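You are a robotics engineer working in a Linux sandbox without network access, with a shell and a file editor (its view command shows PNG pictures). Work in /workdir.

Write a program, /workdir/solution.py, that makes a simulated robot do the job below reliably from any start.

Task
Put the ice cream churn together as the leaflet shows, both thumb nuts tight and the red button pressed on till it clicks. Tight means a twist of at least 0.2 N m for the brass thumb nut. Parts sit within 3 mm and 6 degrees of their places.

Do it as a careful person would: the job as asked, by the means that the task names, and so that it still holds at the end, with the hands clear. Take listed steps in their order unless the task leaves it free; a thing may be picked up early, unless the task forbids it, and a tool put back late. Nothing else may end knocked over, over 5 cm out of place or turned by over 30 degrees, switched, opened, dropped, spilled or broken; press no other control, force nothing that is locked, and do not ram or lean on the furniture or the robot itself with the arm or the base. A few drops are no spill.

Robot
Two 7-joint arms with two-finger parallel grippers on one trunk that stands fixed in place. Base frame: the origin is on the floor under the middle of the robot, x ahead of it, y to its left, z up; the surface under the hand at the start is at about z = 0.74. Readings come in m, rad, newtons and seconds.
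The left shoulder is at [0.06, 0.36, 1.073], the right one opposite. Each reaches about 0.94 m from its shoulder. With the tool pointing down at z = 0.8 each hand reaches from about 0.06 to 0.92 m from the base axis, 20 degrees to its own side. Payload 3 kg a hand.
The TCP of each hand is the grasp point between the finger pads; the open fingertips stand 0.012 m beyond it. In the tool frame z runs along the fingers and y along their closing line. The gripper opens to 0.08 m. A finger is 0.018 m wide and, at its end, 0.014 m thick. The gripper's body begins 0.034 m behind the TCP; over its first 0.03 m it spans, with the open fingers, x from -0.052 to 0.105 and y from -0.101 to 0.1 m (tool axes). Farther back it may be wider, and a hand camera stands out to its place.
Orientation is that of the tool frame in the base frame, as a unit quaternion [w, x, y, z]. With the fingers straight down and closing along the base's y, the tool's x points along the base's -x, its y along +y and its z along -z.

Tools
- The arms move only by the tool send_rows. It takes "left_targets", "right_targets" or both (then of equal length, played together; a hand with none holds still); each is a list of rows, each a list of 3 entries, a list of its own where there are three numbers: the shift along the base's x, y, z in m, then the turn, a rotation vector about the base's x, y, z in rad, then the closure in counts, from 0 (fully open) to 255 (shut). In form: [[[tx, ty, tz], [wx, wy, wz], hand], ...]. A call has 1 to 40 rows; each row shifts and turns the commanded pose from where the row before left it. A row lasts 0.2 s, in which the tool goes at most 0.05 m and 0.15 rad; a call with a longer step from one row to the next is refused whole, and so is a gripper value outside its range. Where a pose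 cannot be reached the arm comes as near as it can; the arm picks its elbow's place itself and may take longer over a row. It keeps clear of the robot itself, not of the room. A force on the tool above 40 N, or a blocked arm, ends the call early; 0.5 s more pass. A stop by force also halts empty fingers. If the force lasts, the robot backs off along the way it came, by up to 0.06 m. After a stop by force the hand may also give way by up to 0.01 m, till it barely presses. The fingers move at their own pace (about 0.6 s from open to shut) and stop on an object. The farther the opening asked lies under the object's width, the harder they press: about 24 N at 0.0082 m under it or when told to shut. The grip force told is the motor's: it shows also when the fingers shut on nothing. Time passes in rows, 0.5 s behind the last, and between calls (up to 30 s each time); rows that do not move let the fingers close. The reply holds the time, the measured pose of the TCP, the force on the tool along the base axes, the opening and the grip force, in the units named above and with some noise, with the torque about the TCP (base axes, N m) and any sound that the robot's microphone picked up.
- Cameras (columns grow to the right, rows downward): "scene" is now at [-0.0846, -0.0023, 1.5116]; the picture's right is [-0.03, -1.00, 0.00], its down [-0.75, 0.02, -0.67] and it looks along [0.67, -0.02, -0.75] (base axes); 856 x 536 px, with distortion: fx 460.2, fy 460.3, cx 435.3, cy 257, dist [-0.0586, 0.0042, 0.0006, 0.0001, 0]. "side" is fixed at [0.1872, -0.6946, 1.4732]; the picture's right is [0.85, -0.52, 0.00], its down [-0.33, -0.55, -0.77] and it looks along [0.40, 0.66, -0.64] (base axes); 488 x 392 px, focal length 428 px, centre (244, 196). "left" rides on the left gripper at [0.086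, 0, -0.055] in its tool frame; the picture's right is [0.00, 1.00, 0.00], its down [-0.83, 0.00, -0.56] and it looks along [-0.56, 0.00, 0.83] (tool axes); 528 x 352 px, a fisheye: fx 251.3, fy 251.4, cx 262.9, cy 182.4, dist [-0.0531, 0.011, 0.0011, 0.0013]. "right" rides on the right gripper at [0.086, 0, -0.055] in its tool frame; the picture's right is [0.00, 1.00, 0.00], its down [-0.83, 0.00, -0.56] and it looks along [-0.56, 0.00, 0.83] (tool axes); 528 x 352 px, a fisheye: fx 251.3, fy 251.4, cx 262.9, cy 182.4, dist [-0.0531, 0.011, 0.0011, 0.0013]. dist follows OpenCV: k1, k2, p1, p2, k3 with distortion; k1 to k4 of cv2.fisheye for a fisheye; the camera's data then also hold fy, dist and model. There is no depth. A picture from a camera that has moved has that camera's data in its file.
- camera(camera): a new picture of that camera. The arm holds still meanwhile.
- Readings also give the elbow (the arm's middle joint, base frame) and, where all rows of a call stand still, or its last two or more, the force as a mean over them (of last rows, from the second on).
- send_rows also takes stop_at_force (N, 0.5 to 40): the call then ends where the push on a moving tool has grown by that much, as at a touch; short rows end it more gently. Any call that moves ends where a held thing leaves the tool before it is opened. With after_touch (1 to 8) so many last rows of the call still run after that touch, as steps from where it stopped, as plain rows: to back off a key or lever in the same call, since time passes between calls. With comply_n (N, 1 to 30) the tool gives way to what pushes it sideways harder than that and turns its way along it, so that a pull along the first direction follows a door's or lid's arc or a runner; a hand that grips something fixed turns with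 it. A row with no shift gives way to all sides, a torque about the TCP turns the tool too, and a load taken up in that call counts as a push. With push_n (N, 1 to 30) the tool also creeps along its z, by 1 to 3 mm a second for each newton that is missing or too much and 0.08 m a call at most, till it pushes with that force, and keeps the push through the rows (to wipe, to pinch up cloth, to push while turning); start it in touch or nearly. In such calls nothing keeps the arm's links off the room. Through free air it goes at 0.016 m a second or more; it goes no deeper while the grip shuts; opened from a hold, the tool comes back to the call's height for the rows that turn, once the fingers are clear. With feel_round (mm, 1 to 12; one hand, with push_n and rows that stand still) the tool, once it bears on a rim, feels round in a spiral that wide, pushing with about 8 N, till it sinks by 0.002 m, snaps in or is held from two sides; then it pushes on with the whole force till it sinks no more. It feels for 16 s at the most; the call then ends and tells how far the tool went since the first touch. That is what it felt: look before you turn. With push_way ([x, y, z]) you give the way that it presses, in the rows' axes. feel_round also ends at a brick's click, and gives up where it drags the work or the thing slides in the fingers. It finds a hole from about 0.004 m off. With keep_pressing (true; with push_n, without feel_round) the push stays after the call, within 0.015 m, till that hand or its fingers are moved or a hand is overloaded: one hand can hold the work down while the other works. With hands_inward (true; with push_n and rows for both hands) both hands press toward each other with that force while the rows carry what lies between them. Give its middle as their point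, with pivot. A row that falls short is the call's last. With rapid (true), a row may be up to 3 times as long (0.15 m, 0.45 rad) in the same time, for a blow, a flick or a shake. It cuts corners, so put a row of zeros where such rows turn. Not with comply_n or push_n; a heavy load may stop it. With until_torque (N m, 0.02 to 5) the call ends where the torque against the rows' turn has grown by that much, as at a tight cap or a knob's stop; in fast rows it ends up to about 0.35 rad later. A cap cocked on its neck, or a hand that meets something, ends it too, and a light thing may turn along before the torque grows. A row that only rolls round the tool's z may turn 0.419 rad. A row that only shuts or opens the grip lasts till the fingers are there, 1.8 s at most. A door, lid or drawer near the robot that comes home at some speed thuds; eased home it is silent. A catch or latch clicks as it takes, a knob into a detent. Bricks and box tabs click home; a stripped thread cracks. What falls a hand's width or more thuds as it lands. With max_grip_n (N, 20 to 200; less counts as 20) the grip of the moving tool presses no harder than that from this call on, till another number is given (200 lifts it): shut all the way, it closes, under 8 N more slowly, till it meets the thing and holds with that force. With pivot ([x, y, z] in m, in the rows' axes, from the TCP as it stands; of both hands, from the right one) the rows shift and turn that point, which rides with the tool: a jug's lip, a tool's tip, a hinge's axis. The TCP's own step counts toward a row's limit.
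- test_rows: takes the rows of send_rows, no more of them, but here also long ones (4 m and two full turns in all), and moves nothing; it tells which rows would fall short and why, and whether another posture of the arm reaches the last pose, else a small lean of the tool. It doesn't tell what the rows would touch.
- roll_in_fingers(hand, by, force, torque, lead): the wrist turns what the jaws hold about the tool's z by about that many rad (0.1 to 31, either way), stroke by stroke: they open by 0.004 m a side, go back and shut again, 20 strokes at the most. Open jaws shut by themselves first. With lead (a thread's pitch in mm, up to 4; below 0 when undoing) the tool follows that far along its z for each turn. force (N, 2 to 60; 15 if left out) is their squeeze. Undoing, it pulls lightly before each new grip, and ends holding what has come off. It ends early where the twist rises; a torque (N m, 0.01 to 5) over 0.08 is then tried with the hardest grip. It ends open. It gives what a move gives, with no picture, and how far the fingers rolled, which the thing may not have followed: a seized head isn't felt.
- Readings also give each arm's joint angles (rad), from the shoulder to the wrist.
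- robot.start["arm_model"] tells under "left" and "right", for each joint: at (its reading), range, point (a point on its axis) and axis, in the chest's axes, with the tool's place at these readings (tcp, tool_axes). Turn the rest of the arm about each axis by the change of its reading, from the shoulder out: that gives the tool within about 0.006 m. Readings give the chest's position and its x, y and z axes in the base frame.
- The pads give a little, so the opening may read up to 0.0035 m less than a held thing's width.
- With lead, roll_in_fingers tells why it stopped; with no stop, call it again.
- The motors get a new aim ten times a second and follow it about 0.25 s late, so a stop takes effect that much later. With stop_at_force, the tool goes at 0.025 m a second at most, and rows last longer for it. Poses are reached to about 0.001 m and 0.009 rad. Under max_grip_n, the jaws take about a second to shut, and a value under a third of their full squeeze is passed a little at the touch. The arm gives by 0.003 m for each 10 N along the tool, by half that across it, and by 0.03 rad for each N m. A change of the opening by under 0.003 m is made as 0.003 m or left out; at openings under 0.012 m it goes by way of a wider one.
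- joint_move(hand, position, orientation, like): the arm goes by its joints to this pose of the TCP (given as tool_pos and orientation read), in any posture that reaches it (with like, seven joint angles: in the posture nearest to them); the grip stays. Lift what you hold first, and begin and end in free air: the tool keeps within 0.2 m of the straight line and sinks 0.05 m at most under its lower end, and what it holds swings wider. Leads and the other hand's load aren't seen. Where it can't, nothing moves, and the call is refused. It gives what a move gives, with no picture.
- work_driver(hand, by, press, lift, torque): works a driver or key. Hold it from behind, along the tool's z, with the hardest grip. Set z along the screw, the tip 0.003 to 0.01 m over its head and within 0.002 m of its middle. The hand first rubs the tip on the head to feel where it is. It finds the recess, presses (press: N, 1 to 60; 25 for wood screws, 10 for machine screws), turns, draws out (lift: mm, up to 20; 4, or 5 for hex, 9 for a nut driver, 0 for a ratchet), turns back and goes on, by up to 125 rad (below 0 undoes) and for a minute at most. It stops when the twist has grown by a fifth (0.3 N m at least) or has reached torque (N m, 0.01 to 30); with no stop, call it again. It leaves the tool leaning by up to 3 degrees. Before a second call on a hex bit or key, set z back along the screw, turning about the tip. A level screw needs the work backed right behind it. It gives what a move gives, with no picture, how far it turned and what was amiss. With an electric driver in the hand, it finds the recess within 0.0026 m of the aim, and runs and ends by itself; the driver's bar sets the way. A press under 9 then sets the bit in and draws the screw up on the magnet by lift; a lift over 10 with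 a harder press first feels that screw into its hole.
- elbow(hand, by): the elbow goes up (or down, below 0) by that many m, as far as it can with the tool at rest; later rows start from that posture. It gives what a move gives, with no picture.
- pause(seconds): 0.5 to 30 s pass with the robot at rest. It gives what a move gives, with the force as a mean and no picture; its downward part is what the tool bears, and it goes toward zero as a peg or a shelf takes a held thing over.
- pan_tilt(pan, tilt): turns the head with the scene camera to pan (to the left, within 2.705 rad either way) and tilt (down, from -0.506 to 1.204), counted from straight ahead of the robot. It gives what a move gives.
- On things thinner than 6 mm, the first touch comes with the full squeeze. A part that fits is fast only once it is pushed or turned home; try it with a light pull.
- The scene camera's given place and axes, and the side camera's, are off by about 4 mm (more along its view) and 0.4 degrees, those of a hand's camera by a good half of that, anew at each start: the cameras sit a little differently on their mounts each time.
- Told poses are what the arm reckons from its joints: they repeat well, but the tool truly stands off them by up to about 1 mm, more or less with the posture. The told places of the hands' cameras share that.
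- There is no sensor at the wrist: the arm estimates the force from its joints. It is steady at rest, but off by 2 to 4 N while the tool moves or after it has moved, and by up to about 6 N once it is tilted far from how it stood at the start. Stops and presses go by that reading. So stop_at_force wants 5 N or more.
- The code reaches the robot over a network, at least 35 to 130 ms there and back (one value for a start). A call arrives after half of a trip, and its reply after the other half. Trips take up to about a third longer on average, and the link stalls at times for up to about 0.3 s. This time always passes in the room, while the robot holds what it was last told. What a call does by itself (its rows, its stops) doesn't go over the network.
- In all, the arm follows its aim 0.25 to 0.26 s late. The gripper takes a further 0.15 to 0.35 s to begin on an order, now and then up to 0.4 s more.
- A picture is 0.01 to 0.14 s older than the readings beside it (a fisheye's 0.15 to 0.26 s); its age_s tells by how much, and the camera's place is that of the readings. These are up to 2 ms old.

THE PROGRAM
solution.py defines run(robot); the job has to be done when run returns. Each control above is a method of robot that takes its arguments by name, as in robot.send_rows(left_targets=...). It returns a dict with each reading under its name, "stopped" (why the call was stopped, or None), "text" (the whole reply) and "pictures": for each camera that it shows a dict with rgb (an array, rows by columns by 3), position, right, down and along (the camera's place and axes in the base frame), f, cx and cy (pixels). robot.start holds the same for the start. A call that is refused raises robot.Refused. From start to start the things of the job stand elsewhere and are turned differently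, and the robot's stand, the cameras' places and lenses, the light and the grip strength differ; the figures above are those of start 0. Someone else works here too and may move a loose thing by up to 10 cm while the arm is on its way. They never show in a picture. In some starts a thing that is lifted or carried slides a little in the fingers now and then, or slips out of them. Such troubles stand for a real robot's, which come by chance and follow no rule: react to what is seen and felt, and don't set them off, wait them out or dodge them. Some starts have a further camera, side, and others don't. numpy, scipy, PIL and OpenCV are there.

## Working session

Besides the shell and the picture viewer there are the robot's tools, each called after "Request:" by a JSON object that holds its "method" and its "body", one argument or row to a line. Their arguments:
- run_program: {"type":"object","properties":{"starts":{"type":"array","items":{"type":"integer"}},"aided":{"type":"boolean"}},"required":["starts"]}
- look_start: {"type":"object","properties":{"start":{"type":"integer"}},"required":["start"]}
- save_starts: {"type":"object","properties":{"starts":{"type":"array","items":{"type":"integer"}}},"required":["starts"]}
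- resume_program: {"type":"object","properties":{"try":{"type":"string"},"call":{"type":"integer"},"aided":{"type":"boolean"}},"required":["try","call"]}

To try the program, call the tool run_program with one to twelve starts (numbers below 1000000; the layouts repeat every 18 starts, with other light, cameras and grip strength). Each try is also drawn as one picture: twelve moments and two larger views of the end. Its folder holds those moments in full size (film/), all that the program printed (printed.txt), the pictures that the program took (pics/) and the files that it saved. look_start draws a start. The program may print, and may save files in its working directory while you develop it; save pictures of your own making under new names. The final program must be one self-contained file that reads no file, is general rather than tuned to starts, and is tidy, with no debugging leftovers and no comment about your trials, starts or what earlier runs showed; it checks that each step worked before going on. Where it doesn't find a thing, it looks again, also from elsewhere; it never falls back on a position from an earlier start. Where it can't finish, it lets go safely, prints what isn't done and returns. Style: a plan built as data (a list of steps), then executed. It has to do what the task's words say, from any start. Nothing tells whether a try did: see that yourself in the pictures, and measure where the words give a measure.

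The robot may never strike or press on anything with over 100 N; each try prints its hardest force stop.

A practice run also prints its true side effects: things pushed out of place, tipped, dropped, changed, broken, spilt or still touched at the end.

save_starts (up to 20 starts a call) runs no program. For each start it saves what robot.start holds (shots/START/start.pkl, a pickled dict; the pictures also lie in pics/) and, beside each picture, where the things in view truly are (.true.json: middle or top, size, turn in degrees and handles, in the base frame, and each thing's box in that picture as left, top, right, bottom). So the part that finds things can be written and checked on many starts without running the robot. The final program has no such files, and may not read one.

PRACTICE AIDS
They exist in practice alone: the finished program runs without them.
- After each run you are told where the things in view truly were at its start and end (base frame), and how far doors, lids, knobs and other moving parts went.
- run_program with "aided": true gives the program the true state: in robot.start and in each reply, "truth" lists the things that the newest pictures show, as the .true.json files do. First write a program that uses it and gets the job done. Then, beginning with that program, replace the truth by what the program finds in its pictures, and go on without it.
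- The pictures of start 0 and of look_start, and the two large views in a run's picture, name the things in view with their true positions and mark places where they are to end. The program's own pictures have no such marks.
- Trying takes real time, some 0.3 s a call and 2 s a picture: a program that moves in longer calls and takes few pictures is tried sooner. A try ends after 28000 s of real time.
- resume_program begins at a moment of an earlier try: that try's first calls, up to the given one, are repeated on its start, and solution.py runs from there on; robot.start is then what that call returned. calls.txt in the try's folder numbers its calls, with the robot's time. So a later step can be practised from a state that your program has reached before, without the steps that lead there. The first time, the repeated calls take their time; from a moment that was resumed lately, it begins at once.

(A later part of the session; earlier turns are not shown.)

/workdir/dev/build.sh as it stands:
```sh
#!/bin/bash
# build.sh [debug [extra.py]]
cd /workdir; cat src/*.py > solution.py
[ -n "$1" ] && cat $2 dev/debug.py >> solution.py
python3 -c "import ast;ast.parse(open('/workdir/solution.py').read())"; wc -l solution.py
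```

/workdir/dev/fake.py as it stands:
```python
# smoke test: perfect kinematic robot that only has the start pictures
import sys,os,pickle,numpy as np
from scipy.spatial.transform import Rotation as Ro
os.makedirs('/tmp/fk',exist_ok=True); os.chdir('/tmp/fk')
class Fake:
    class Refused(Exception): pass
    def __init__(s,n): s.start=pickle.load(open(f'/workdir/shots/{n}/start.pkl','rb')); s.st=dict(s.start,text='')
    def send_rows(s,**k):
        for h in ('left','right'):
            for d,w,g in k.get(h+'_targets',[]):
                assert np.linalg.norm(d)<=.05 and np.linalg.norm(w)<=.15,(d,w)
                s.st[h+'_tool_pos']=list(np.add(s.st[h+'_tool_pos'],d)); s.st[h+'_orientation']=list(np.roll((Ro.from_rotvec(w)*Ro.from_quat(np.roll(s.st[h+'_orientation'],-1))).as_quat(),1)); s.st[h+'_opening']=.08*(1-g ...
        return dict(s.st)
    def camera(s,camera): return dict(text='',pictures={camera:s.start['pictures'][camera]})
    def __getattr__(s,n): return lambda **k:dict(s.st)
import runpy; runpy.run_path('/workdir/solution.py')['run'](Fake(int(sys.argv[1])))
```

Request:
{"method": "run_program", "body": {
  "starts": [106,114,116,142,160,118,119,120,121,122,123,125],
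  "aided": true
}}

```text
start 106: the program ran to its end; ended at 979 s after 562 calls; force stops 0; side effects: none; picture: runs/030_start106/film.png
truly, at the start (base frame, m): wooden churn pail middle [0.74, 0.15, 0.815], turned -90.0 degrees; churn can middle [0.643, 0.395, 0.784], turned 115.0 degrees; churn paddle middle [0.818, 0.358, 0.821], turned -38.0 degrees; blue can lid middle [0.831, 0.502, 0.754], turned -102.0 degrees; red churn bridge middle [0.558, -0.134, 0.753], turned 89.0 degrees; churn crank middle [0.582, 0.098, 0.762], turned -35.0 degrees; brass thumb nut middle [0.876, 0.091, 0.748], turned -14.0 degrees; brass thumb nut middle [0.59, 0.178, 0.748], turned 158.0 degrees; red crank button middle [0.632, -0.179, 0.748], turned 35.0 degrees
truly, at the end (base frame, m): wooden churn pail middle [0.666, -0.057, 0.815], turned -53.0 degrees; churn can middle [0.666, -0.057, 0.796], turned 122.0 degrees; churn paddle middle [0.667, -0.056, 0.837], turned -54.0 degrees; blue can lid middle [0.666, -0.057, 0.847], turned -89.0 degrees; red churn bridge middle [0.665, -0.056, 0.879], turned 127.0 degrees; churn crank middle [0.642, -0.073, 0.913], turned -144.0 degrees; brass thumb nut middle [0.722, -0.132, 0.882], turned 25.0 degrees; brass thumb nut middle [0.61, 0.019, 0.882], turned 149.0 degrees; red crank button middle [0.667, -0.056, 0.919], turned 91.0 degrees

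start 114: the program ran to its end; ended at 746 s after 423 calls; force stops 0; side effects: none; picture: runs/030_start114/film.png
truly, at the start (base frame, m): wooden churn pail middle [0.665, 0.132, 0.815], turned 90.0 degrees; churn can middle [0.673, 0.334, 0.784], turned -14.0 degrees; churn paddle middle [0.82, 0.281, 0.821], turned -1.0 degrees; blue can lid middle [0.687, 0.537, 0.754], turned -128.0 degrees; red churn bridge middle [0.77, -0.06, 0.753], turned -1.0 degrees; churn crank middle [0.564, -0.172, 0.762], turned -86.0 degrees; brass thumb nut middle [0.76, -0.144, 0.748], turned -108.0 degrees; brass thumb nut middle [0.53, 0.032, 0.748], turned -137.0 degrees; red crank button middle [0.589, -0.281, 0.748], turned 169.0 degrees
truly, at the end (base frame, m): wooden churn pail middle [0.664, 0.131, 0.815], turned 80.0 degrees; churn can middle [0.664, 0.131, 0.796], turned -25.0 degrees; churn paddle middle [0.664, 0.13, 0.837], turned -8.0 degrees; blue can lid middle [0.665, 0.13, 0.847], turned -134.0 degrees; red churn bridge middle [0.664, 0.131, 0.879], turned -100.0 degrees; churn crank middle [0.694, 0.126, 0.913], turned -8.0 degrees; brass thumb nut middle [0.648, 0.038, 0.882], turned -140.0 degrees; brass thumb nut middle [0.679, 0.224, 0.882], turned 160.0 degrees; red crank button middle [0.664, 0.13, 0.919], turned 177.0 degrees

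start 116: the program ran to its end; ended at 1085 s after 597 calls; force stops 0; side effects: none; picture: runs/030_start116/film.png
truly, at the start (base frame, m): wooden churn pail middle [0.71, 0.098, 0.815], turned 88.0 degrees; churn can middle [0.489, 0.428, 0.784], turned 107.0 degrees; churn paddle middle [0.737, 0.272, 0.821], turned 98.0 degrees; blue can lid middle [0.731, 0.469, 0.754], turned -39.0 degrees; red churn bridge middle [0.715, -0.213, 0.753], turned 50.0 degrees; churn crank middle [0.573, -0.165, 0.762], turned 105.0 degrees; brass thumb nut middle [0.507, -0.312, 0.748], turned -74.0 degrees; brass thumb nut middle [0.454, 0.083, 0.748], turned -140.0 degrees; red crank button middle [0.541, -0.016, 0.748], turned 131.0 degrees; churn leaflet middle [0.944, 0.088, 0.873], turned -88.0 degrees
truly, at the end (base frame, m): wooden churn pail middle [0.711, 0.088, 0.815], turned 78.0 degrees; churn can middle [0.712, 0.087, 0.796], turned 97.0 degrees; churn paddle middle [0.711, 0.087, 0.837], turned 78.0 degrees; blue can lid middle [0.712, 0.087, 0.847], turned -56.0 degrees; red churn bridge middle [0.711, 0.088, 0.879], turned -102.0 degrees; churn crank middle [0.74, 0.081, 0.913], turned -12.0 degrees; brass thumb nut middle [0.692, -0.004, 0.882], turned -95.0 degrees; brass thumb nut middle [0.73, 0.18, 0.882], turned -174.0 degrees; red crank button middle [0.711, 0.087, 0.92], turned 135.0 degrees

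start 142: the program ran to its end; ended at 964 s after 558 calls; force stops 0; side effects: none; picture: runs/030_start142/film.png
truly, at the start (base frame, m): wooden churn pail middle [0.74, 0.15, 0.815], turned -90.0 degrees; churn can middle [0.643, 0.395, 0.784], turned 115.0 degrees; churn paddle middle [0.818, 0.358, 0.821], turned -38.0 degrees; blue can lid middle [0.831, 0.502, 0.754], turned -102.0 degrees; red churn bridge middle [0.558, -0.134, 0.753], turned 89.0 degrees; churn crank middle [0.582, 0.098, 0.762], turned -35.0 degrees; brass thumb nut middle [0.876, 0.091, 0.748], turned -14.0 degrees; brass thumb nut middle [0.59, 0.178, 0.748], turned 158.0 degrees; red crank button middle [0.632, -0.179, 0.748], turned 35.0 degrees
truly, at the end (base frame, m): wooden churn pail middle [0.605, -0.056, 0.815], turned -52.0 degrees; churn can middle [0.606, -0.056, 0.796], turned 123.0 degrees; churn paddle middle [0.607, -0.055, 0.837], turned -52.0 degrees; blue can lid middle [0.607, -0.055, 0.847], turned -87.0 degrees; red churn bridge middle [0.606, -0.055, 0.879], turned 128.0 degrees; churn crank middle [0.583, -0.074, 0.913], turned -142.0 degrees; brass thumb nut middle [0.663, -0.13, 0.882], turned -123.0 degrees; brass thumb nut middle [0.548, 0.018, 0.882], turned 155.0 degrees; red crank button middle [0.606, -0.055, 0.92], turned 27.0 degrees

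start 160: the program ran to its end; ended at 928 s after 552 calls; force stops 0; side effects: none; picture: runs/030_start160/film.png
truly, at the start (base frame, m): wooden churn pail middle [0.74, 0.15, 0.815], turned -90.0 degrees; churn can middle [0.643, 0.395, 0.784], turned 115.0 degrees; churn paddle middle [0.818, 0.358, 0.821], turned -38.0 degrees; blue can lid middle [0.831, 0.502, 0.754], turned -102.0 degrees; red churn bridge middle [0.558, -0.134, 0.753], turned 89.0 degrees; churn crank middle [0.582, 0.098, 0.762], turned -35.0 degrees; brass thumb nut middle [0.876, 0.091, 0.748], turned -14.0 degrees; brass thumb nut middle [0.59, 0.178, 0.748], turned 158.0 degrees; red crank button middle [0.632, -0.179, 0.748], turned 35.0 degrees
truly, at the end (base frame, m): wooden churn pail middle [0.679, -0.07, 0.815], turned -76.0 degrees; churn can middle [0.68, -0.07, 0.796], turned 103.0 degrees; churn paddle middle [0.679, -0.07, 0.837], turned -76.0 degrees; blue can lid middle [0.68, -0.07, 0.847], turned -110.0 degrees; red churn bridge middle [0.68, -0.07, 0.879], turned 104.0 degrees; churn crank middle [0.708, -0.064, 0.913], turned 14.0 degrees; brass thumb nut middle [0.702, -0.161, 0.882], turned 3.0 degrees; brass thumb nut middle [0.656, 0.021, 0.882], turned 134.0 degrees; red crank button middle [0.679, -0.07, 0.919], turned 76.0 degrees

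start 118: the program ran to its end; ended at 1009 s after 548 calls; force stops 0; side effects: none; picture: runs/030_start118/film.png
truly, at the start (base frame, m): wooden churn pail middle [0.661, 0.165, 0.815], turned -101.0 degrees; churn can middle [0.48, 0.099, 0.784], turned -117.0 degrees; churn paddle middle [0.739, 0.405, 0.821], turned 134.0 degrees; blue can lid middle [0.562, 0.446, 0.754], turned 78.0 degrees; red churn bridge middle [0.713, -0.129, 0.753], turned -83.0 degrees; churn crank middle [0.542, 0.334, 0.762], turned -172.0 degrees; brass thumb nut middle [0.792, -0.11, 0.748], turned -159.0 degrees; brass thumb nut middle [0.588, -0.026, 0.748], turned 131.0 degrees; red crank button middle [0.564, -0.151, 0.748], turned 49.0 degrees; churn leaflet middle [0.943, 0.185, 0.873], turned -92.0 degrees
truly, at the end (base frame, m): wooden churn pail middle [0.658, 0.169, 0.815], turned -106.0 degrees; churn can middle [0.659, 0.169, 0.796], turned -126.0 degrees; churn paddle middle [0.658, 0.17, 0.837], turned 164.0 degrees; blue can lid middle [0.659, 0.169, 0.847], turned 79.0 degrees; red churn bridge middle [0.658, 0.169, 0.879], turned -106.0 degrees; churn crank middle [0.687, 0.162, 0.913], turned -16.0 degrees; brass thumb nut middle [0.685, 0.26, 0.882], turned 168.0 degrees; brass thumb nut middle [0.632, 0.079, 0.882], turned 92.0 degrees; red crank button middle [0.658, 0.17, 0.919], turned 42.0 degrees

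start 119: the program ran to its end; ended at 768 s after 477 calls; force stops 0; side effects: none; picture: runs/030_start119/film.png
truly, at the start (base frame, m): wooden churn pail middle [0.526, 0.059, 0.815], turned -88.0 degrees; churn can middle [0.425, 0.28, 0.784], turned -164.0 degrees; churn paddle middle [0.622, 0.305, 0.821], turned 8.0 degrees; blue can lid middle [0.536, 0.5, 0.754], turned -121.0 degrees; red churn bridge middle [0.632, -0.253, 0.753], turned 14.0 degrees; churn crank middle [0.408, -0.151, 0.762], turned -8.0 degrees; brass thumb nut middle [0.652, 0.005, 0.748], turned -57.0 degrees; brass thumb nut middle [0.56, -0.117, 0.748], turned -178.0 degrees; red crank button middle [0.353, -0.05, 0.748], turned -39.0 degrees; churn leaflet middle [0.852, 0.096, 0.873], turned -85.0 degrees
truly, at the end (base frame, m): wooden churn pail middle [0.507, 0.066, 0.815], turned -105.0 degrees; churn can middle [0.507, 0.065, 0.796], turned -174.0 degrees; churn paddle middle [0.506, 0.066, 0.837], turned -14.0 degrees; blue can lid middle [0.506, 0.066, 0.847], turned -145.0 degrees; red churn bridge middle [0.506, 0.066, 0.879], turned 75.0 degrees; churn crank middle [0.535, 0.059, 0.913], turned -14.0 degrees; brass thumb nut middle [0.531, 0.156, 0.882], turned -59.0 degrees; brass thumb nut middle [0.482, -0.025, 0.882], turned 151.0 degrees; red crank button middle [0.506, 0.066, 0.92], turned -39.0 degrees

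start 120: the program ran to its end; ended at 841 s after 503 calls; force stops 0; side effects: none; picture: runs/030_start120/film.png
truly, at the start (base frame, m): wooden churn pail middle [0.771, -0.002, 0.815], turned 101.0 degrees; churn can middle [0.59, 0.084, 0.784], turned 112.0 degrees; churn paddle middle [0.912, 0.349, 0.821], turned -117.0 degrees; blue can lid middle [0.639, 0.461, 0.754], turned 11.0 degrees; red churn bridge middle [0.785, -0.342, 0.753], turned -9.0 degrees; churn crank middle [0.756, -0.222, 0.762], turned -118.0 degrees; brass thumb nut middle [0.549, -0.011, 0.748], turned 167.0 degrees; brass thumb nut middle [0.637, -0.203, 0.748], turned -44.0 degrees; red crank button middle [0.628, -0.071, 0.748], turned -163.0 degrees
truly, at the end (base frame, m): wooden churn pail middle [0.733, 0.002, 0.815], turned 89.0 degrees; churn can middle [0.733, 0.002, 0.796], turned 101.0 degrees; churn paddle middle [0.733, 0.002, 0.837], turned -90.0 degrees; blue can lid middle [0.734, 0.002, 0.847], turned 0.0 degrees; red churn bridge middle [0.733, 0.001, 0.879], turned -91.0 degrees; churn crank middle [0.763, 0.002, 0.913], turned 0.0 degrees; brass thumb nut middle [0.734, 0.096, 0.882], turned 76.0 degrees; brass thumb nut middle [0.732, -0.092, 0.882], turned -73.0 degrees; red crank button middle [0.733, 0.002, 0.919], turned -166.0 degrees

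start 121: the program ran to its end; ended at 888 s after 501 calls; force stops 0; side effects: none; picture: runs/030_start121/film.png
truly, at the start (base frame, m): wooden churn pail middle [0.781, -0.039, 0.815], turned -168.0 degrees; churn can middle [0.578, 0.01, 0.784], turned 152.0 degrees; churn paddle middle [0.62, 0.138, 0.821], turned -64.0 degrees; blue can lid middle [0.746, 0.316, 0.754], turned 176.0 degrees; red churn bridge middle [0.77, -0.211, 0.753], turned -175.0 degrees; churn crank middle [0.57, -0.129, 0.762], turned -91.0 degrees; brass thumb nut middle [0.712, -0.32, 0.748], turned -175.0 degrees; brass thumb nut middle [0.599, -0.292, 0.748], turned 47.0 degrees; red crank button middle [0.654, -0.332, 0.748], turned 48.0 degrees
truly, at the end (base frame, m): wooden churn pail middle [0.712, -0.016, 0.815], turned -121.0 degrees; churn can middle [0.712, -0.016, 0.796], turned 147.0 degrees; churn paddle middle [0.713, -0.016, 0.837], turned -31.0 degrees; blue can lid middle [0.713, -0.016, 0.847], turned 176.0 degrees; red churn bridge middle [0.713, -0.016, 0.879], turned -121.0 degrees; churn crank middle [0.738, -0.031, 0.913], turned -31.0 degrees; brass thumb nut middle [0.76, 0.064, 0.882], turned 139.0 degrees; brass thumb nut middle [0.664, -0.097, 0.882], turned -26.0 degrees; red crank button middle [0.713, -0.016, 0.919], turned 45.0 degrees

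start 122: the program ran to its end; ended at 818 s after 483 calls; force stops 0; side effects: none; picture: runs/030_start122/film.png
truly, at the start (base frame, m): wooden churn pail middle [0.677, 0.108, 0.815], turned 6.0 degrees; churn can middle [0.732, 0.486, 0.784], turned -178.0 degrees; churn paddle middle [0.489, 0.172, 0.821], turned 124.0 degrees; blue can lid middle [0.648, 0.326, 0.754], turned -15.0 degrees; red churn bridge middle [0.835, -0.182, 0.753], turned 6.0 degrees; churn crank middle [0.524, -0.234, 0.762], turned -111.0 degrees; brass thumb nut middle [0.763, -0.036, 0.748], turned 125.0 degrees; brass thumb nut middle [0.679, -0.09, 0.748], turned -175.0 degrees; red crank button middle [0.65, -0.024, 0.748], turned -164.0 degrees
truly, at the end (base frame, m): wooden churn pail middle [0.675, 0.11, 0.815], turned -3.0 degrees; churn can middle [0.676, 0.11, 0.796], turned 171.0 degrees; churn paddle middle [0.677, 0.111, 0.837], turned 86.0 degrees; blue can lid middle [0.677, 0.11, 0.847], turned -29.0 degrees; red churn bridge middle [0.676, 0.11, 0.879], turned -3.0 degrees; churn crank middle [0.675, 0.081, 0.913], turned -94.0 degrees; brass thumb nut middle [0.769, 0.105, 0.882], turned 91.0 degrees; brass thumb nut middle [0.582, 0.115, 0.882], turned 151.0 degrees; red crank button middle [0.677, 0.111, 0.919], turned 148.0 degrees

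start 123: the program ran to its end; ended at 901 s after 505 calls; force stops 0; side effects: none; picture: runs/030_start123/film.png
truly, at the start (base frame, m): wooden churn pail middle [0.675, 0.08, 0.815], turned -145.0 degrees; churn can middle [0.468, 0.14, 0.784], turned -2.0 degrees; churn paddle middle [0.747, 0.293, 0.821], turned -176.0 degrees; blue can lid middle [0.565, 0.398, 0.754], turned 8.0 degrees; red churn bridge middle [0.714, -0.258, 0.753], turned 79.0 degrees; churn crank middle [0.548, -0.243, 0.762], turned -140.0 degrees; brass thumb nut middle [0.445, -0.022, 0.748], turned -100.0 degrees; brass thumb nut middle [0.57, -0.116, 0.748], turned 157.0 degrees; red crank button middle [0.581, -0.342, 0.748], turned -176.0 degrees
truly, at the end (base frame, m): wooden churn pail middle [0.675, 0.079, 0.815], turned -149.0 degrees; churn can middle [0.675, 0.078, 0.796], turned 1.0 degrees; churn paddle middle [0.675, 0.079, 0.837], turned -148.0 degrees; blue can lid middle [0.675, 0.078, 0.847], turned 7.0 degrees; red churn bridge middle [0.675, 0.078, 0.879], turned 31.0 degrees; churn crank middle [0.69, 0.053, 0.913], turned -58.0 degrees; brass thumb nut middle [0.594, 0.03, 0.882], turned -131.0 degrees; brass thumb nut middle [0.755, 0.128, 0.882], turned 130.0 degrees; red crank button middle [0.675, 0.079, 0.919], turned -180.0 degrees

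start 125: the program ran to its end; ended at 818 s after 468 calls; force stops 0; side effects: none; picture: runs/030_start125/film.png
truly, at the start (base frame, m): wooden churn pail middle [0.524, 0.123, 0.815], turned 0.0 degrees; churn can middle [0.425, 0.304, 0.784], turned 62.0 degrees; churn paddle middle [0.628, 0.313, 0.821], turned 46.0 degrees; blue can lid middle [0.47, 0.461, 0.754], turned 56.0 degrees; red churn bridge middle [0.565, -0.261, 0.753], turned 76.0 degrees; churn crank middle [0.415, -0.117, 0.762], turned -9.0 degrees; brass thumb nut middle [0.68, 0.091, 0.748], turned 153.0 degrees; brass thumb nut middle [0.385, -0.182, 0.748], turned -76.0 degrees; red crank button middle [0.488, -0.094, 0.748], turned -131.0 degrees; churn leaflet middle [0.861, 0.145, 0.873], turned -84.0 degrees
truly, at the end (base frame, m): wooden churn pail middle [0.523, 0.127, 0.815], turned -8.0 degrees; churn can middle [0.523, 0.127, 0.796], turned 50.0 degrees; churn paddle middle [0.524, 0.128, 0.837], turned -7.0 degrees; blue can lid middle [0.523, 0.127, 0.847], turned 48.0 degrees; red churn bridge middle [0.523, 0.127, 0.879], turned 172.0 degrees; churn crank middle [0.519, 0.098, 0.913], turned -97.0 degrees; brass thumb nut middle [0.616, 0.115, 0.882], turned 115.0 degrees; brass thumb nut middle [0.43, 0.14, 0.882], turned -110.0 degrees; red crank button middle [0.524, 0.128, 0.92], turned -124.0 degrees
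```

```bash
cd /workdir; cp -r src /tmp/src_030; python3 dev/sm.py 030 | cut -c1-700; cat /tmp/mc1.txt; python3 dev/tw.py 030 | tail -30 | cut -c1-200
```

```text
106: SLIDE@20; can; pad; !78 lid: lid does not lie as it did; relay; lid; elb; relay; bri; nut p3; nut T@-0.8:-.1,.09,.19,-.12,-.14,-.12,.24; SLIDE@329; !333 nut: no hand can bring nut to pail; relay; elb; nut; nut T@-0.7:.08,.21,-.14,-.09; elb; cra; relay; but; snap; but; elb; !562 The churn is put together.; cpu82
114: can; pad; lid; bri; elb; nut p1; nut T@-0.6:.08,-.09,.08,-.08,-.11,.11,-.08,.28,-.08; nut; nut T@-0.7:-.12,.17,-.13,.15,-.1; elb; cra; but p1; snap; but; elb; !423 The churn is put together.; cpu43
116: !18 can: can is not in fingers; can; pad; !82 lid: lid is not in fingers; lid; relay; elb; !143 bridge: bridge is not in fingers; bri; nut; nut T@-1.9:.09,.08,.08,.19,.26,.19,.09,-.1,.18,.16; nut; nut T@-1.4:-.12,.1,-.08,-.11,.27,.12,.13,.08; !477 crank: crank is not in fingers; relay; elb; !520 crank: crank has slid too far in fingers; relay; cra; snap; but p1; but; !597 The churn is put together.; cpu203
118: can; pad; lid; !94 bridge: bridge is not in fingers; relay; !132 bridge: bridge hangs loosely in fingers; relay; bri; relay; nut p1; nut T@-1.2:.1,-.12,.08,.13,-.14,.2,.14,.18,.23; nut; nut T@-1.4:-.09,.09,.18,-.1,.21,.13; elb; !476 crank: crank is not in fingers; cra; but p1; snap; but; !548 The churn is put together.; cpu182
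119: can; pad; lid; elb; bri; relay; nut; nut T@-1.0:-.2,-.11,.19,.09,.14,-.09; nut; nut T@-0.9:-.1,-.1,.08,.17,-.19,-.2,-.18,-.1,-.09; cra p3; snap; but; but; !477 The churn is put together.; cpu49
120: SLIDE@19; can; relay; pad; !99 lid: lid is not in fingers; !107 lid: lid does not lie as it did; lid; bri; elb; nut p1; nut T@-0.5:-.09,-.26,-.17,-.24,.14,-.13,-.16,-.21,-.16; nut; nut T@-0.9:.08,-.09,.11,-.13,.1,.1,.21,-.09,-.1,-.1,-.16; relay; cra; relay; but; snap; but; elb; !503 The churn is put together.; cpu73
121: SLIDE@17; can; pad; lid; relay; bri; !146 nut: nut has moved; relay; nut; nut T@-0.5:.08,.09,.1,.17,-.1,-.08,-.08,-.1,-.08; nut; nut T@-1.1:-.12,.09,-.09,.12,.16,-.12,-.11,-.15,.36,.19,-.24,-.13; relay; cra; but; snap; but; !501 The churn is put together.; cpu70
122: can; pad; lid; !82 bridge: bridge does not lie as it did; relay; bri; relay; nut; nut T@-0.9:.09,.19,.14,-.16,-.11,-.09,-.13; nut; nut T@-0.6:-.17,-.18,.08,-.12,.2,-.14,-.1,-.14; cra p1; relay; but; snap; but; elb; !483 The churn is put together.; cpu54
123: can; pad; !67 lid: lid is not in fingers; lid; bri; relay; elb; nut p1; nut T@-1.3:.08,-.11,.09,.14,.08,.17,-.14,.17,.13; nut; nut T@-2.4:-.1,-.1,.09,.13,.1,.1,.31,.08,.11,.22,.14,.09,.14,.13,-.1,-.09; elb; cra; but; snap; but; !505 The churn is put together.; cpu66
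125: can; pad; lid; bri; relay; nut; nut T@-1.5:-.1,.1,.12,.08,-.09,.23,.2,.08; nut; nut T@-1.1:.13,-.1,-.18,-.17,.25,.15,.08,.08,.25; elb; cra p1; snap; but p1; but; !468 The churn is put together.; cpu58
142: elb; SLIDE@21; can; pad; lid; elb; relay; bri; nut p1; nut T@-1.5:-.13,.18,-.09,-.12,-.09,.16,.24,-.19; !299 nut: nut is not in fingers; SLIDE@317; !321 nut: no hand can bring nut to pail; relay; nut; nut T@-0.7:-.18,.13,.22,-.1,-.12,-.08; relay; cra p1; relay; snap; but; but; elb; !558 The churn is put together.; cpu109
160: SLIDE@21; can; pad; lid; elb; relay; bri; nut; nut T@-2.3:.08,.1,-.11,.24,.2,.09,.3,.17,.2,.09,.19,-.08; relay; elb; elb; elb; elb; nut; elb; nut T@-1.0:-.1,-.12,-.12,.17,.24,.17,.1,-.19; elb; cra p1; elb; relay; but; snap; but; elb; !552 The churn is put together.; cpu75
0 caL| paL| m(709,344) liL| m(606,-385) brR| nuR15 nuR| nuR| m(455,-394) crR| m(503,62) buL15 buL| 10s
1 m(534,403) caL| m(585,287) paL| liL| brR| nuR| m(642,-136) nuR| crL crL| buR30 buL| 7s
2 caL| paL| m(443,507) liL| m(637,-368) brR| nuL| nuR| crR| buR| 6s
3 paL slide63 m(574,489) caL| paL| m(471,167) liL| m(719,-189) brR| nuL15 nuL| m(479,-301) nuR| m(520,252) crL| m(518,-149) buL| 11s
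4 caL| paL| liL| brR brL| nuL| nuL| crR crL| m(698,-188) buR buL| 13s
5 paR slide20 m(698,370) caL| m(690,133) paL paR| m(503,242) liR| brR| m(599,37) nuL| nuR| crL crR| m(532,-37) buR| 13s
6 caL| m(814,316) paL| m(738,482) liL| m(718,-32) brR| nuL| nuR| crL| m(530,-274) buL| 4s
7 paR slide63 m(758,461) caL| m(751,239) paL| liL| brR15 brR| nuL| nuL| crR crL| buR| 15s
8 m(453,421) caL| m(659,239) paL| m(786,427) liL| m(782,-183) brR brL| m(500,73) nuL| m(477,-292) nuR| m(657,-152) crR crL| buL| 16s
9 caL| m(442,251) paL| liL| m(641,-351) brR| m(478,-133) nuL| nuR| crR crR| m(505,-86) buR| 11s
10 m(428,185) caL| m(813,369) paL| liL| brR brL| m(814,-149) nuR nuL| m(550,-34) nuR| crL crL| m(620,-212) buR buL| 21s
11 caL| paL| liL| m(678,-288) brR| m(712,38) nuL| nuR| m(399,-72) crL15 crR| buR| 8s
12 paL slide40 m(552,64) caL| paL30 paL| m(665,485) liL| m(689,-346) brR| nuL| nuR| crR crR| m(614,-25) buL30 buR| 14s
13 paR slide72 m(555,14) caR| m(627,188) paL| m(807,304) liL| m(801,-229) brR| m(787,-293) nuR nuL| m(552,-278) nuR| m(560,-144) crL| m(618,-346) buR| 9s
14 caL| paL| m(724,287) liL| brR15 brR| nuR nuL| m(717,-75) nuR| crL| buR30 buR| 11s
15 m(483,106) caL| m(725,359) paL| liL| m(639,-249) brR| nuR nuL| nuR| m(513,-278) crL| m(484,-311) buR| 9s
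16 paL slide209 caL| paL| m(887,521) liL30 liL| m(536,-118) brR| nuL| m(913,119) X X X FAIL| crL| m(658,-216) buR| 32s
17 caL| paL| m(450,429) liL| m(500,-274) brR| m(645,61) nuL15 nuR| m(449,-169) nuL| m(362,-167) crR| m(518,-113) buR| 7s
16 paL slide209 caL| paL| liL15 liL| brR brR| m(527,183) nuL| m(872,49) paL slide102 X nuL45 nuL| crL| m(703,-108) buR15 buR| 40s
16 paL slide209 caL| paL| m(927,534) X X X FAIL| brR brR| m(532,169) nuL| m(919,134) X X X FAIL| m(602,151) crL| m(692,-217) buR| 45s
106 g24 left 0.0 29:4 17:5 6:19 4*3 0*4 0*3 0*2 0*3 0:24 | pail -11.0
106 g24 left 0.0 28:5 22:2 13:8 4:21 1*3 1*3 1*3 1*2 0*3 | pail -2.0
114 g27 left 0.0 28:3 16:11 11*4 3:28 0*3 0*3 -1*3 0*3 | pail -4.0
114 g27 left -0.0 30:0 19:17 13*4 6:15 1*4 0*3 1*2 0*3 0*3 | pail -5.0
116 g25 left -0.0 29:6 17:7 15:3 10:19 5*4 1:26 1*3 0:19 0:5 1:9 0*3 0*3 0:18 -1:16 -1:1 0*4 | pail -8.0
116 g25 left 0.0 32:3 21:2 18*5 17:0 11*4 7*3 1:27 0*2 0:12 -2:13 -2:-7 0*4 | pail -2.0
118 g23 left 0.0 31:3 23:8 16:13 11*4 5:20 2*3 2*3 1*4 1:18 1:0 1:23 0*3 | pail -1.0
118 g23 left 0.0 33:3 21:2 15:9 12:18 9*3 8*3 2:7 2:21 1:13 1:-3 1*4 1*2 0*3 | pail -3.0
119 g27 left 0.0 33:1 22:7 16:9 8:14 1*6 1*3 0*3 1*3 0*3 0*3 | pail -14.0
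119 g27 left 0.0 31:0 20:3 13*5 11:8 10:17 6*3 5*3 4*3 0*4 0*2 | pail -3.0
120 g27 left 0.0 26:4 18*5 10:14 7*3 0*4 -1*2 -1*3 0*3 | pail -5.0
120 g28 left 0.0 29:4 18:7 12:10 8:21 2*4 2*3 1*3 0*3 0*2 | pail -6.0
121 g22 left 0.2 35:0 24:5 13:10 3:17 0*3 0*2 -1*3 -1*3 -2*3 0*2 | pail -3.0
121 g23 left 0.0 30:2 19:12 8:16 6*3 4*3 2*3 0:36 -1:19 -1*3 -1:5 0*4 | pail -2.0
122 g29 left 0.0 28:6 16:9 7*6 6:19 6:14 5*3 4*2 -1*4 0*3 0*2 | pail -5.0
122 g29 left 0.1 33*3 24:4 20:3 15*4 8:20 6*3 4*3 0*4 | pail -2.0
123 g24 left 0.0 29:3 19*6 16:4 16:8 8:17 5*3 3*3 1*4 1:17 0:6 0:13 0*3 0*3 | pail -2.0
123 g23 left -0.0 30:-5 18:10 7:31 5*3 3:8 3:11 2:3 2:22 2:14 2:9 2:4 2*3 0:14 0:13 0:-10 0:6 0:0 0*4 0*3 | pail -2.0
125 g23 left -0.0 31:3 19:5 11:12 10:8 6*6 1:23 0:20 0:3 0:-4 0*3 0*3 0*2 | pail -4.0
125 g25 left -0.0 24:2 13:13 6*5 2*3 1*3 0:25 0:15 0:8 0*4 0:25 | pail -3.0
142 g26 left 0.0 29:5 18:6 7:18 7*3 7:6 7*4 5*3 1*4 0:16 0:24 0:7 0*4 | pail -7.0
142 g27 left 0.0 28:4 20*5 13:13 6:22 2*4 1*3 1*3 0*3 | pail -7.0
160 g27 left -0.2 24:3 17:8 14:10 6*6 3*3 2:24 2:20 2:9 2:3 1:30 0:17 0:7 0:20 1:9 -1:19 0*3 | pail -8.0
160 g28 left 0.0 27:1 16:7 12*3 7*3 1:17 0:24 0:17 0:10 0*3 0*2 0*3 | pail -3.0
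```

View /workdir/runs/030_start106/film.png

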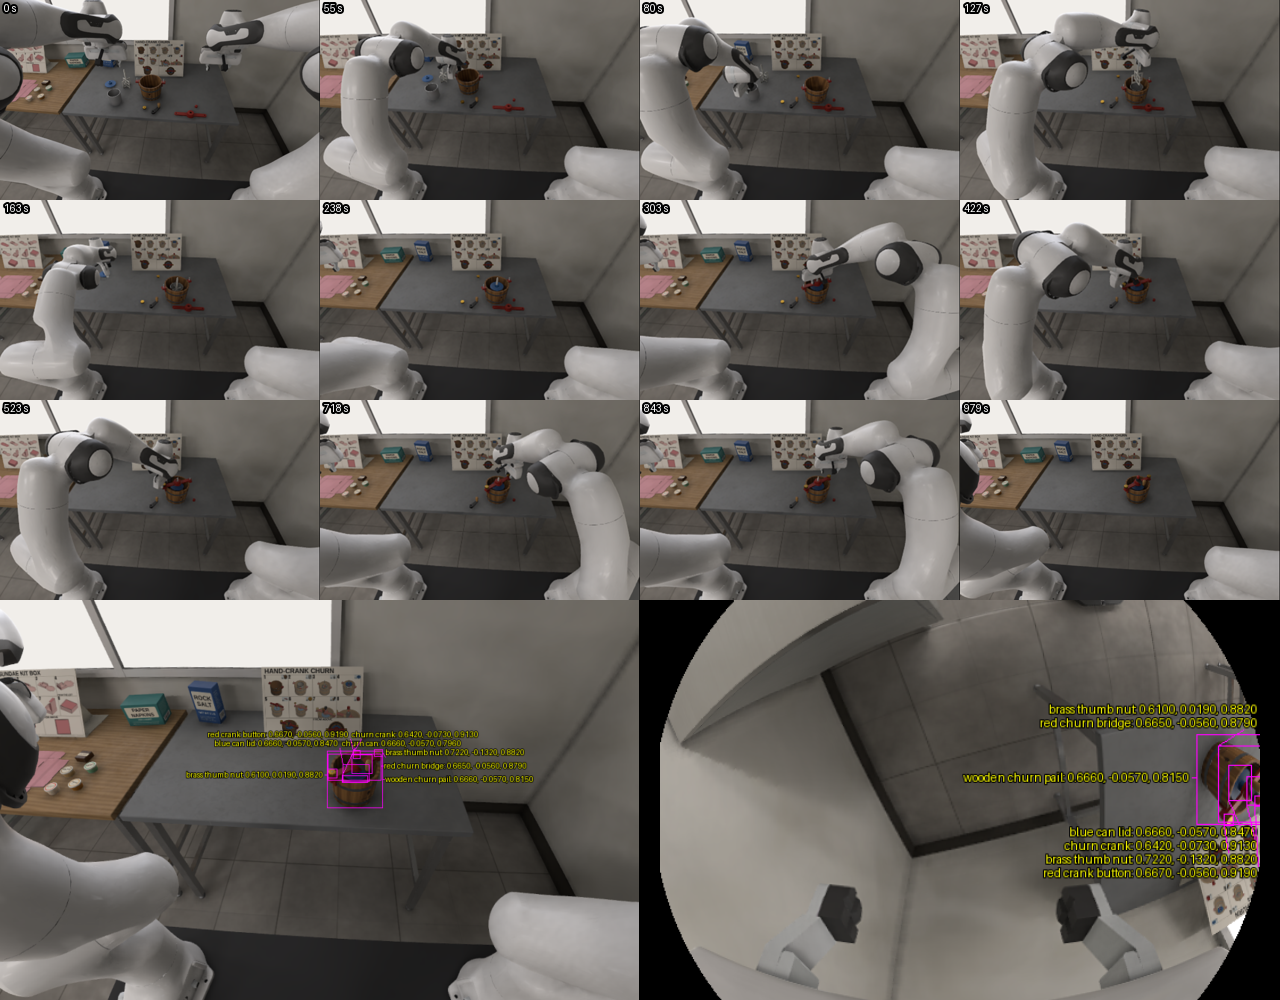

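```bash
cd /workdir && dev/build.sh && python3 -m pyflakes solution.py 2>&1 | head; awk 'length>120' solution.py | head; grep -n -i -E "truth|open\(.*['\"]|debug|pickle|start [0-9]" solution.py | head; timeout 60 python3 -u dev/fake.py 2 | tail -5; md5sum solution.py
```

```text
1693 solution.py
python3.13: No module named pyflakes
can: the can did not come between the fingers
can: the can did not come between the fingers
can: the can did not come between the fingers
037b3a91351a52591c887f9998f89060  solution.py
```

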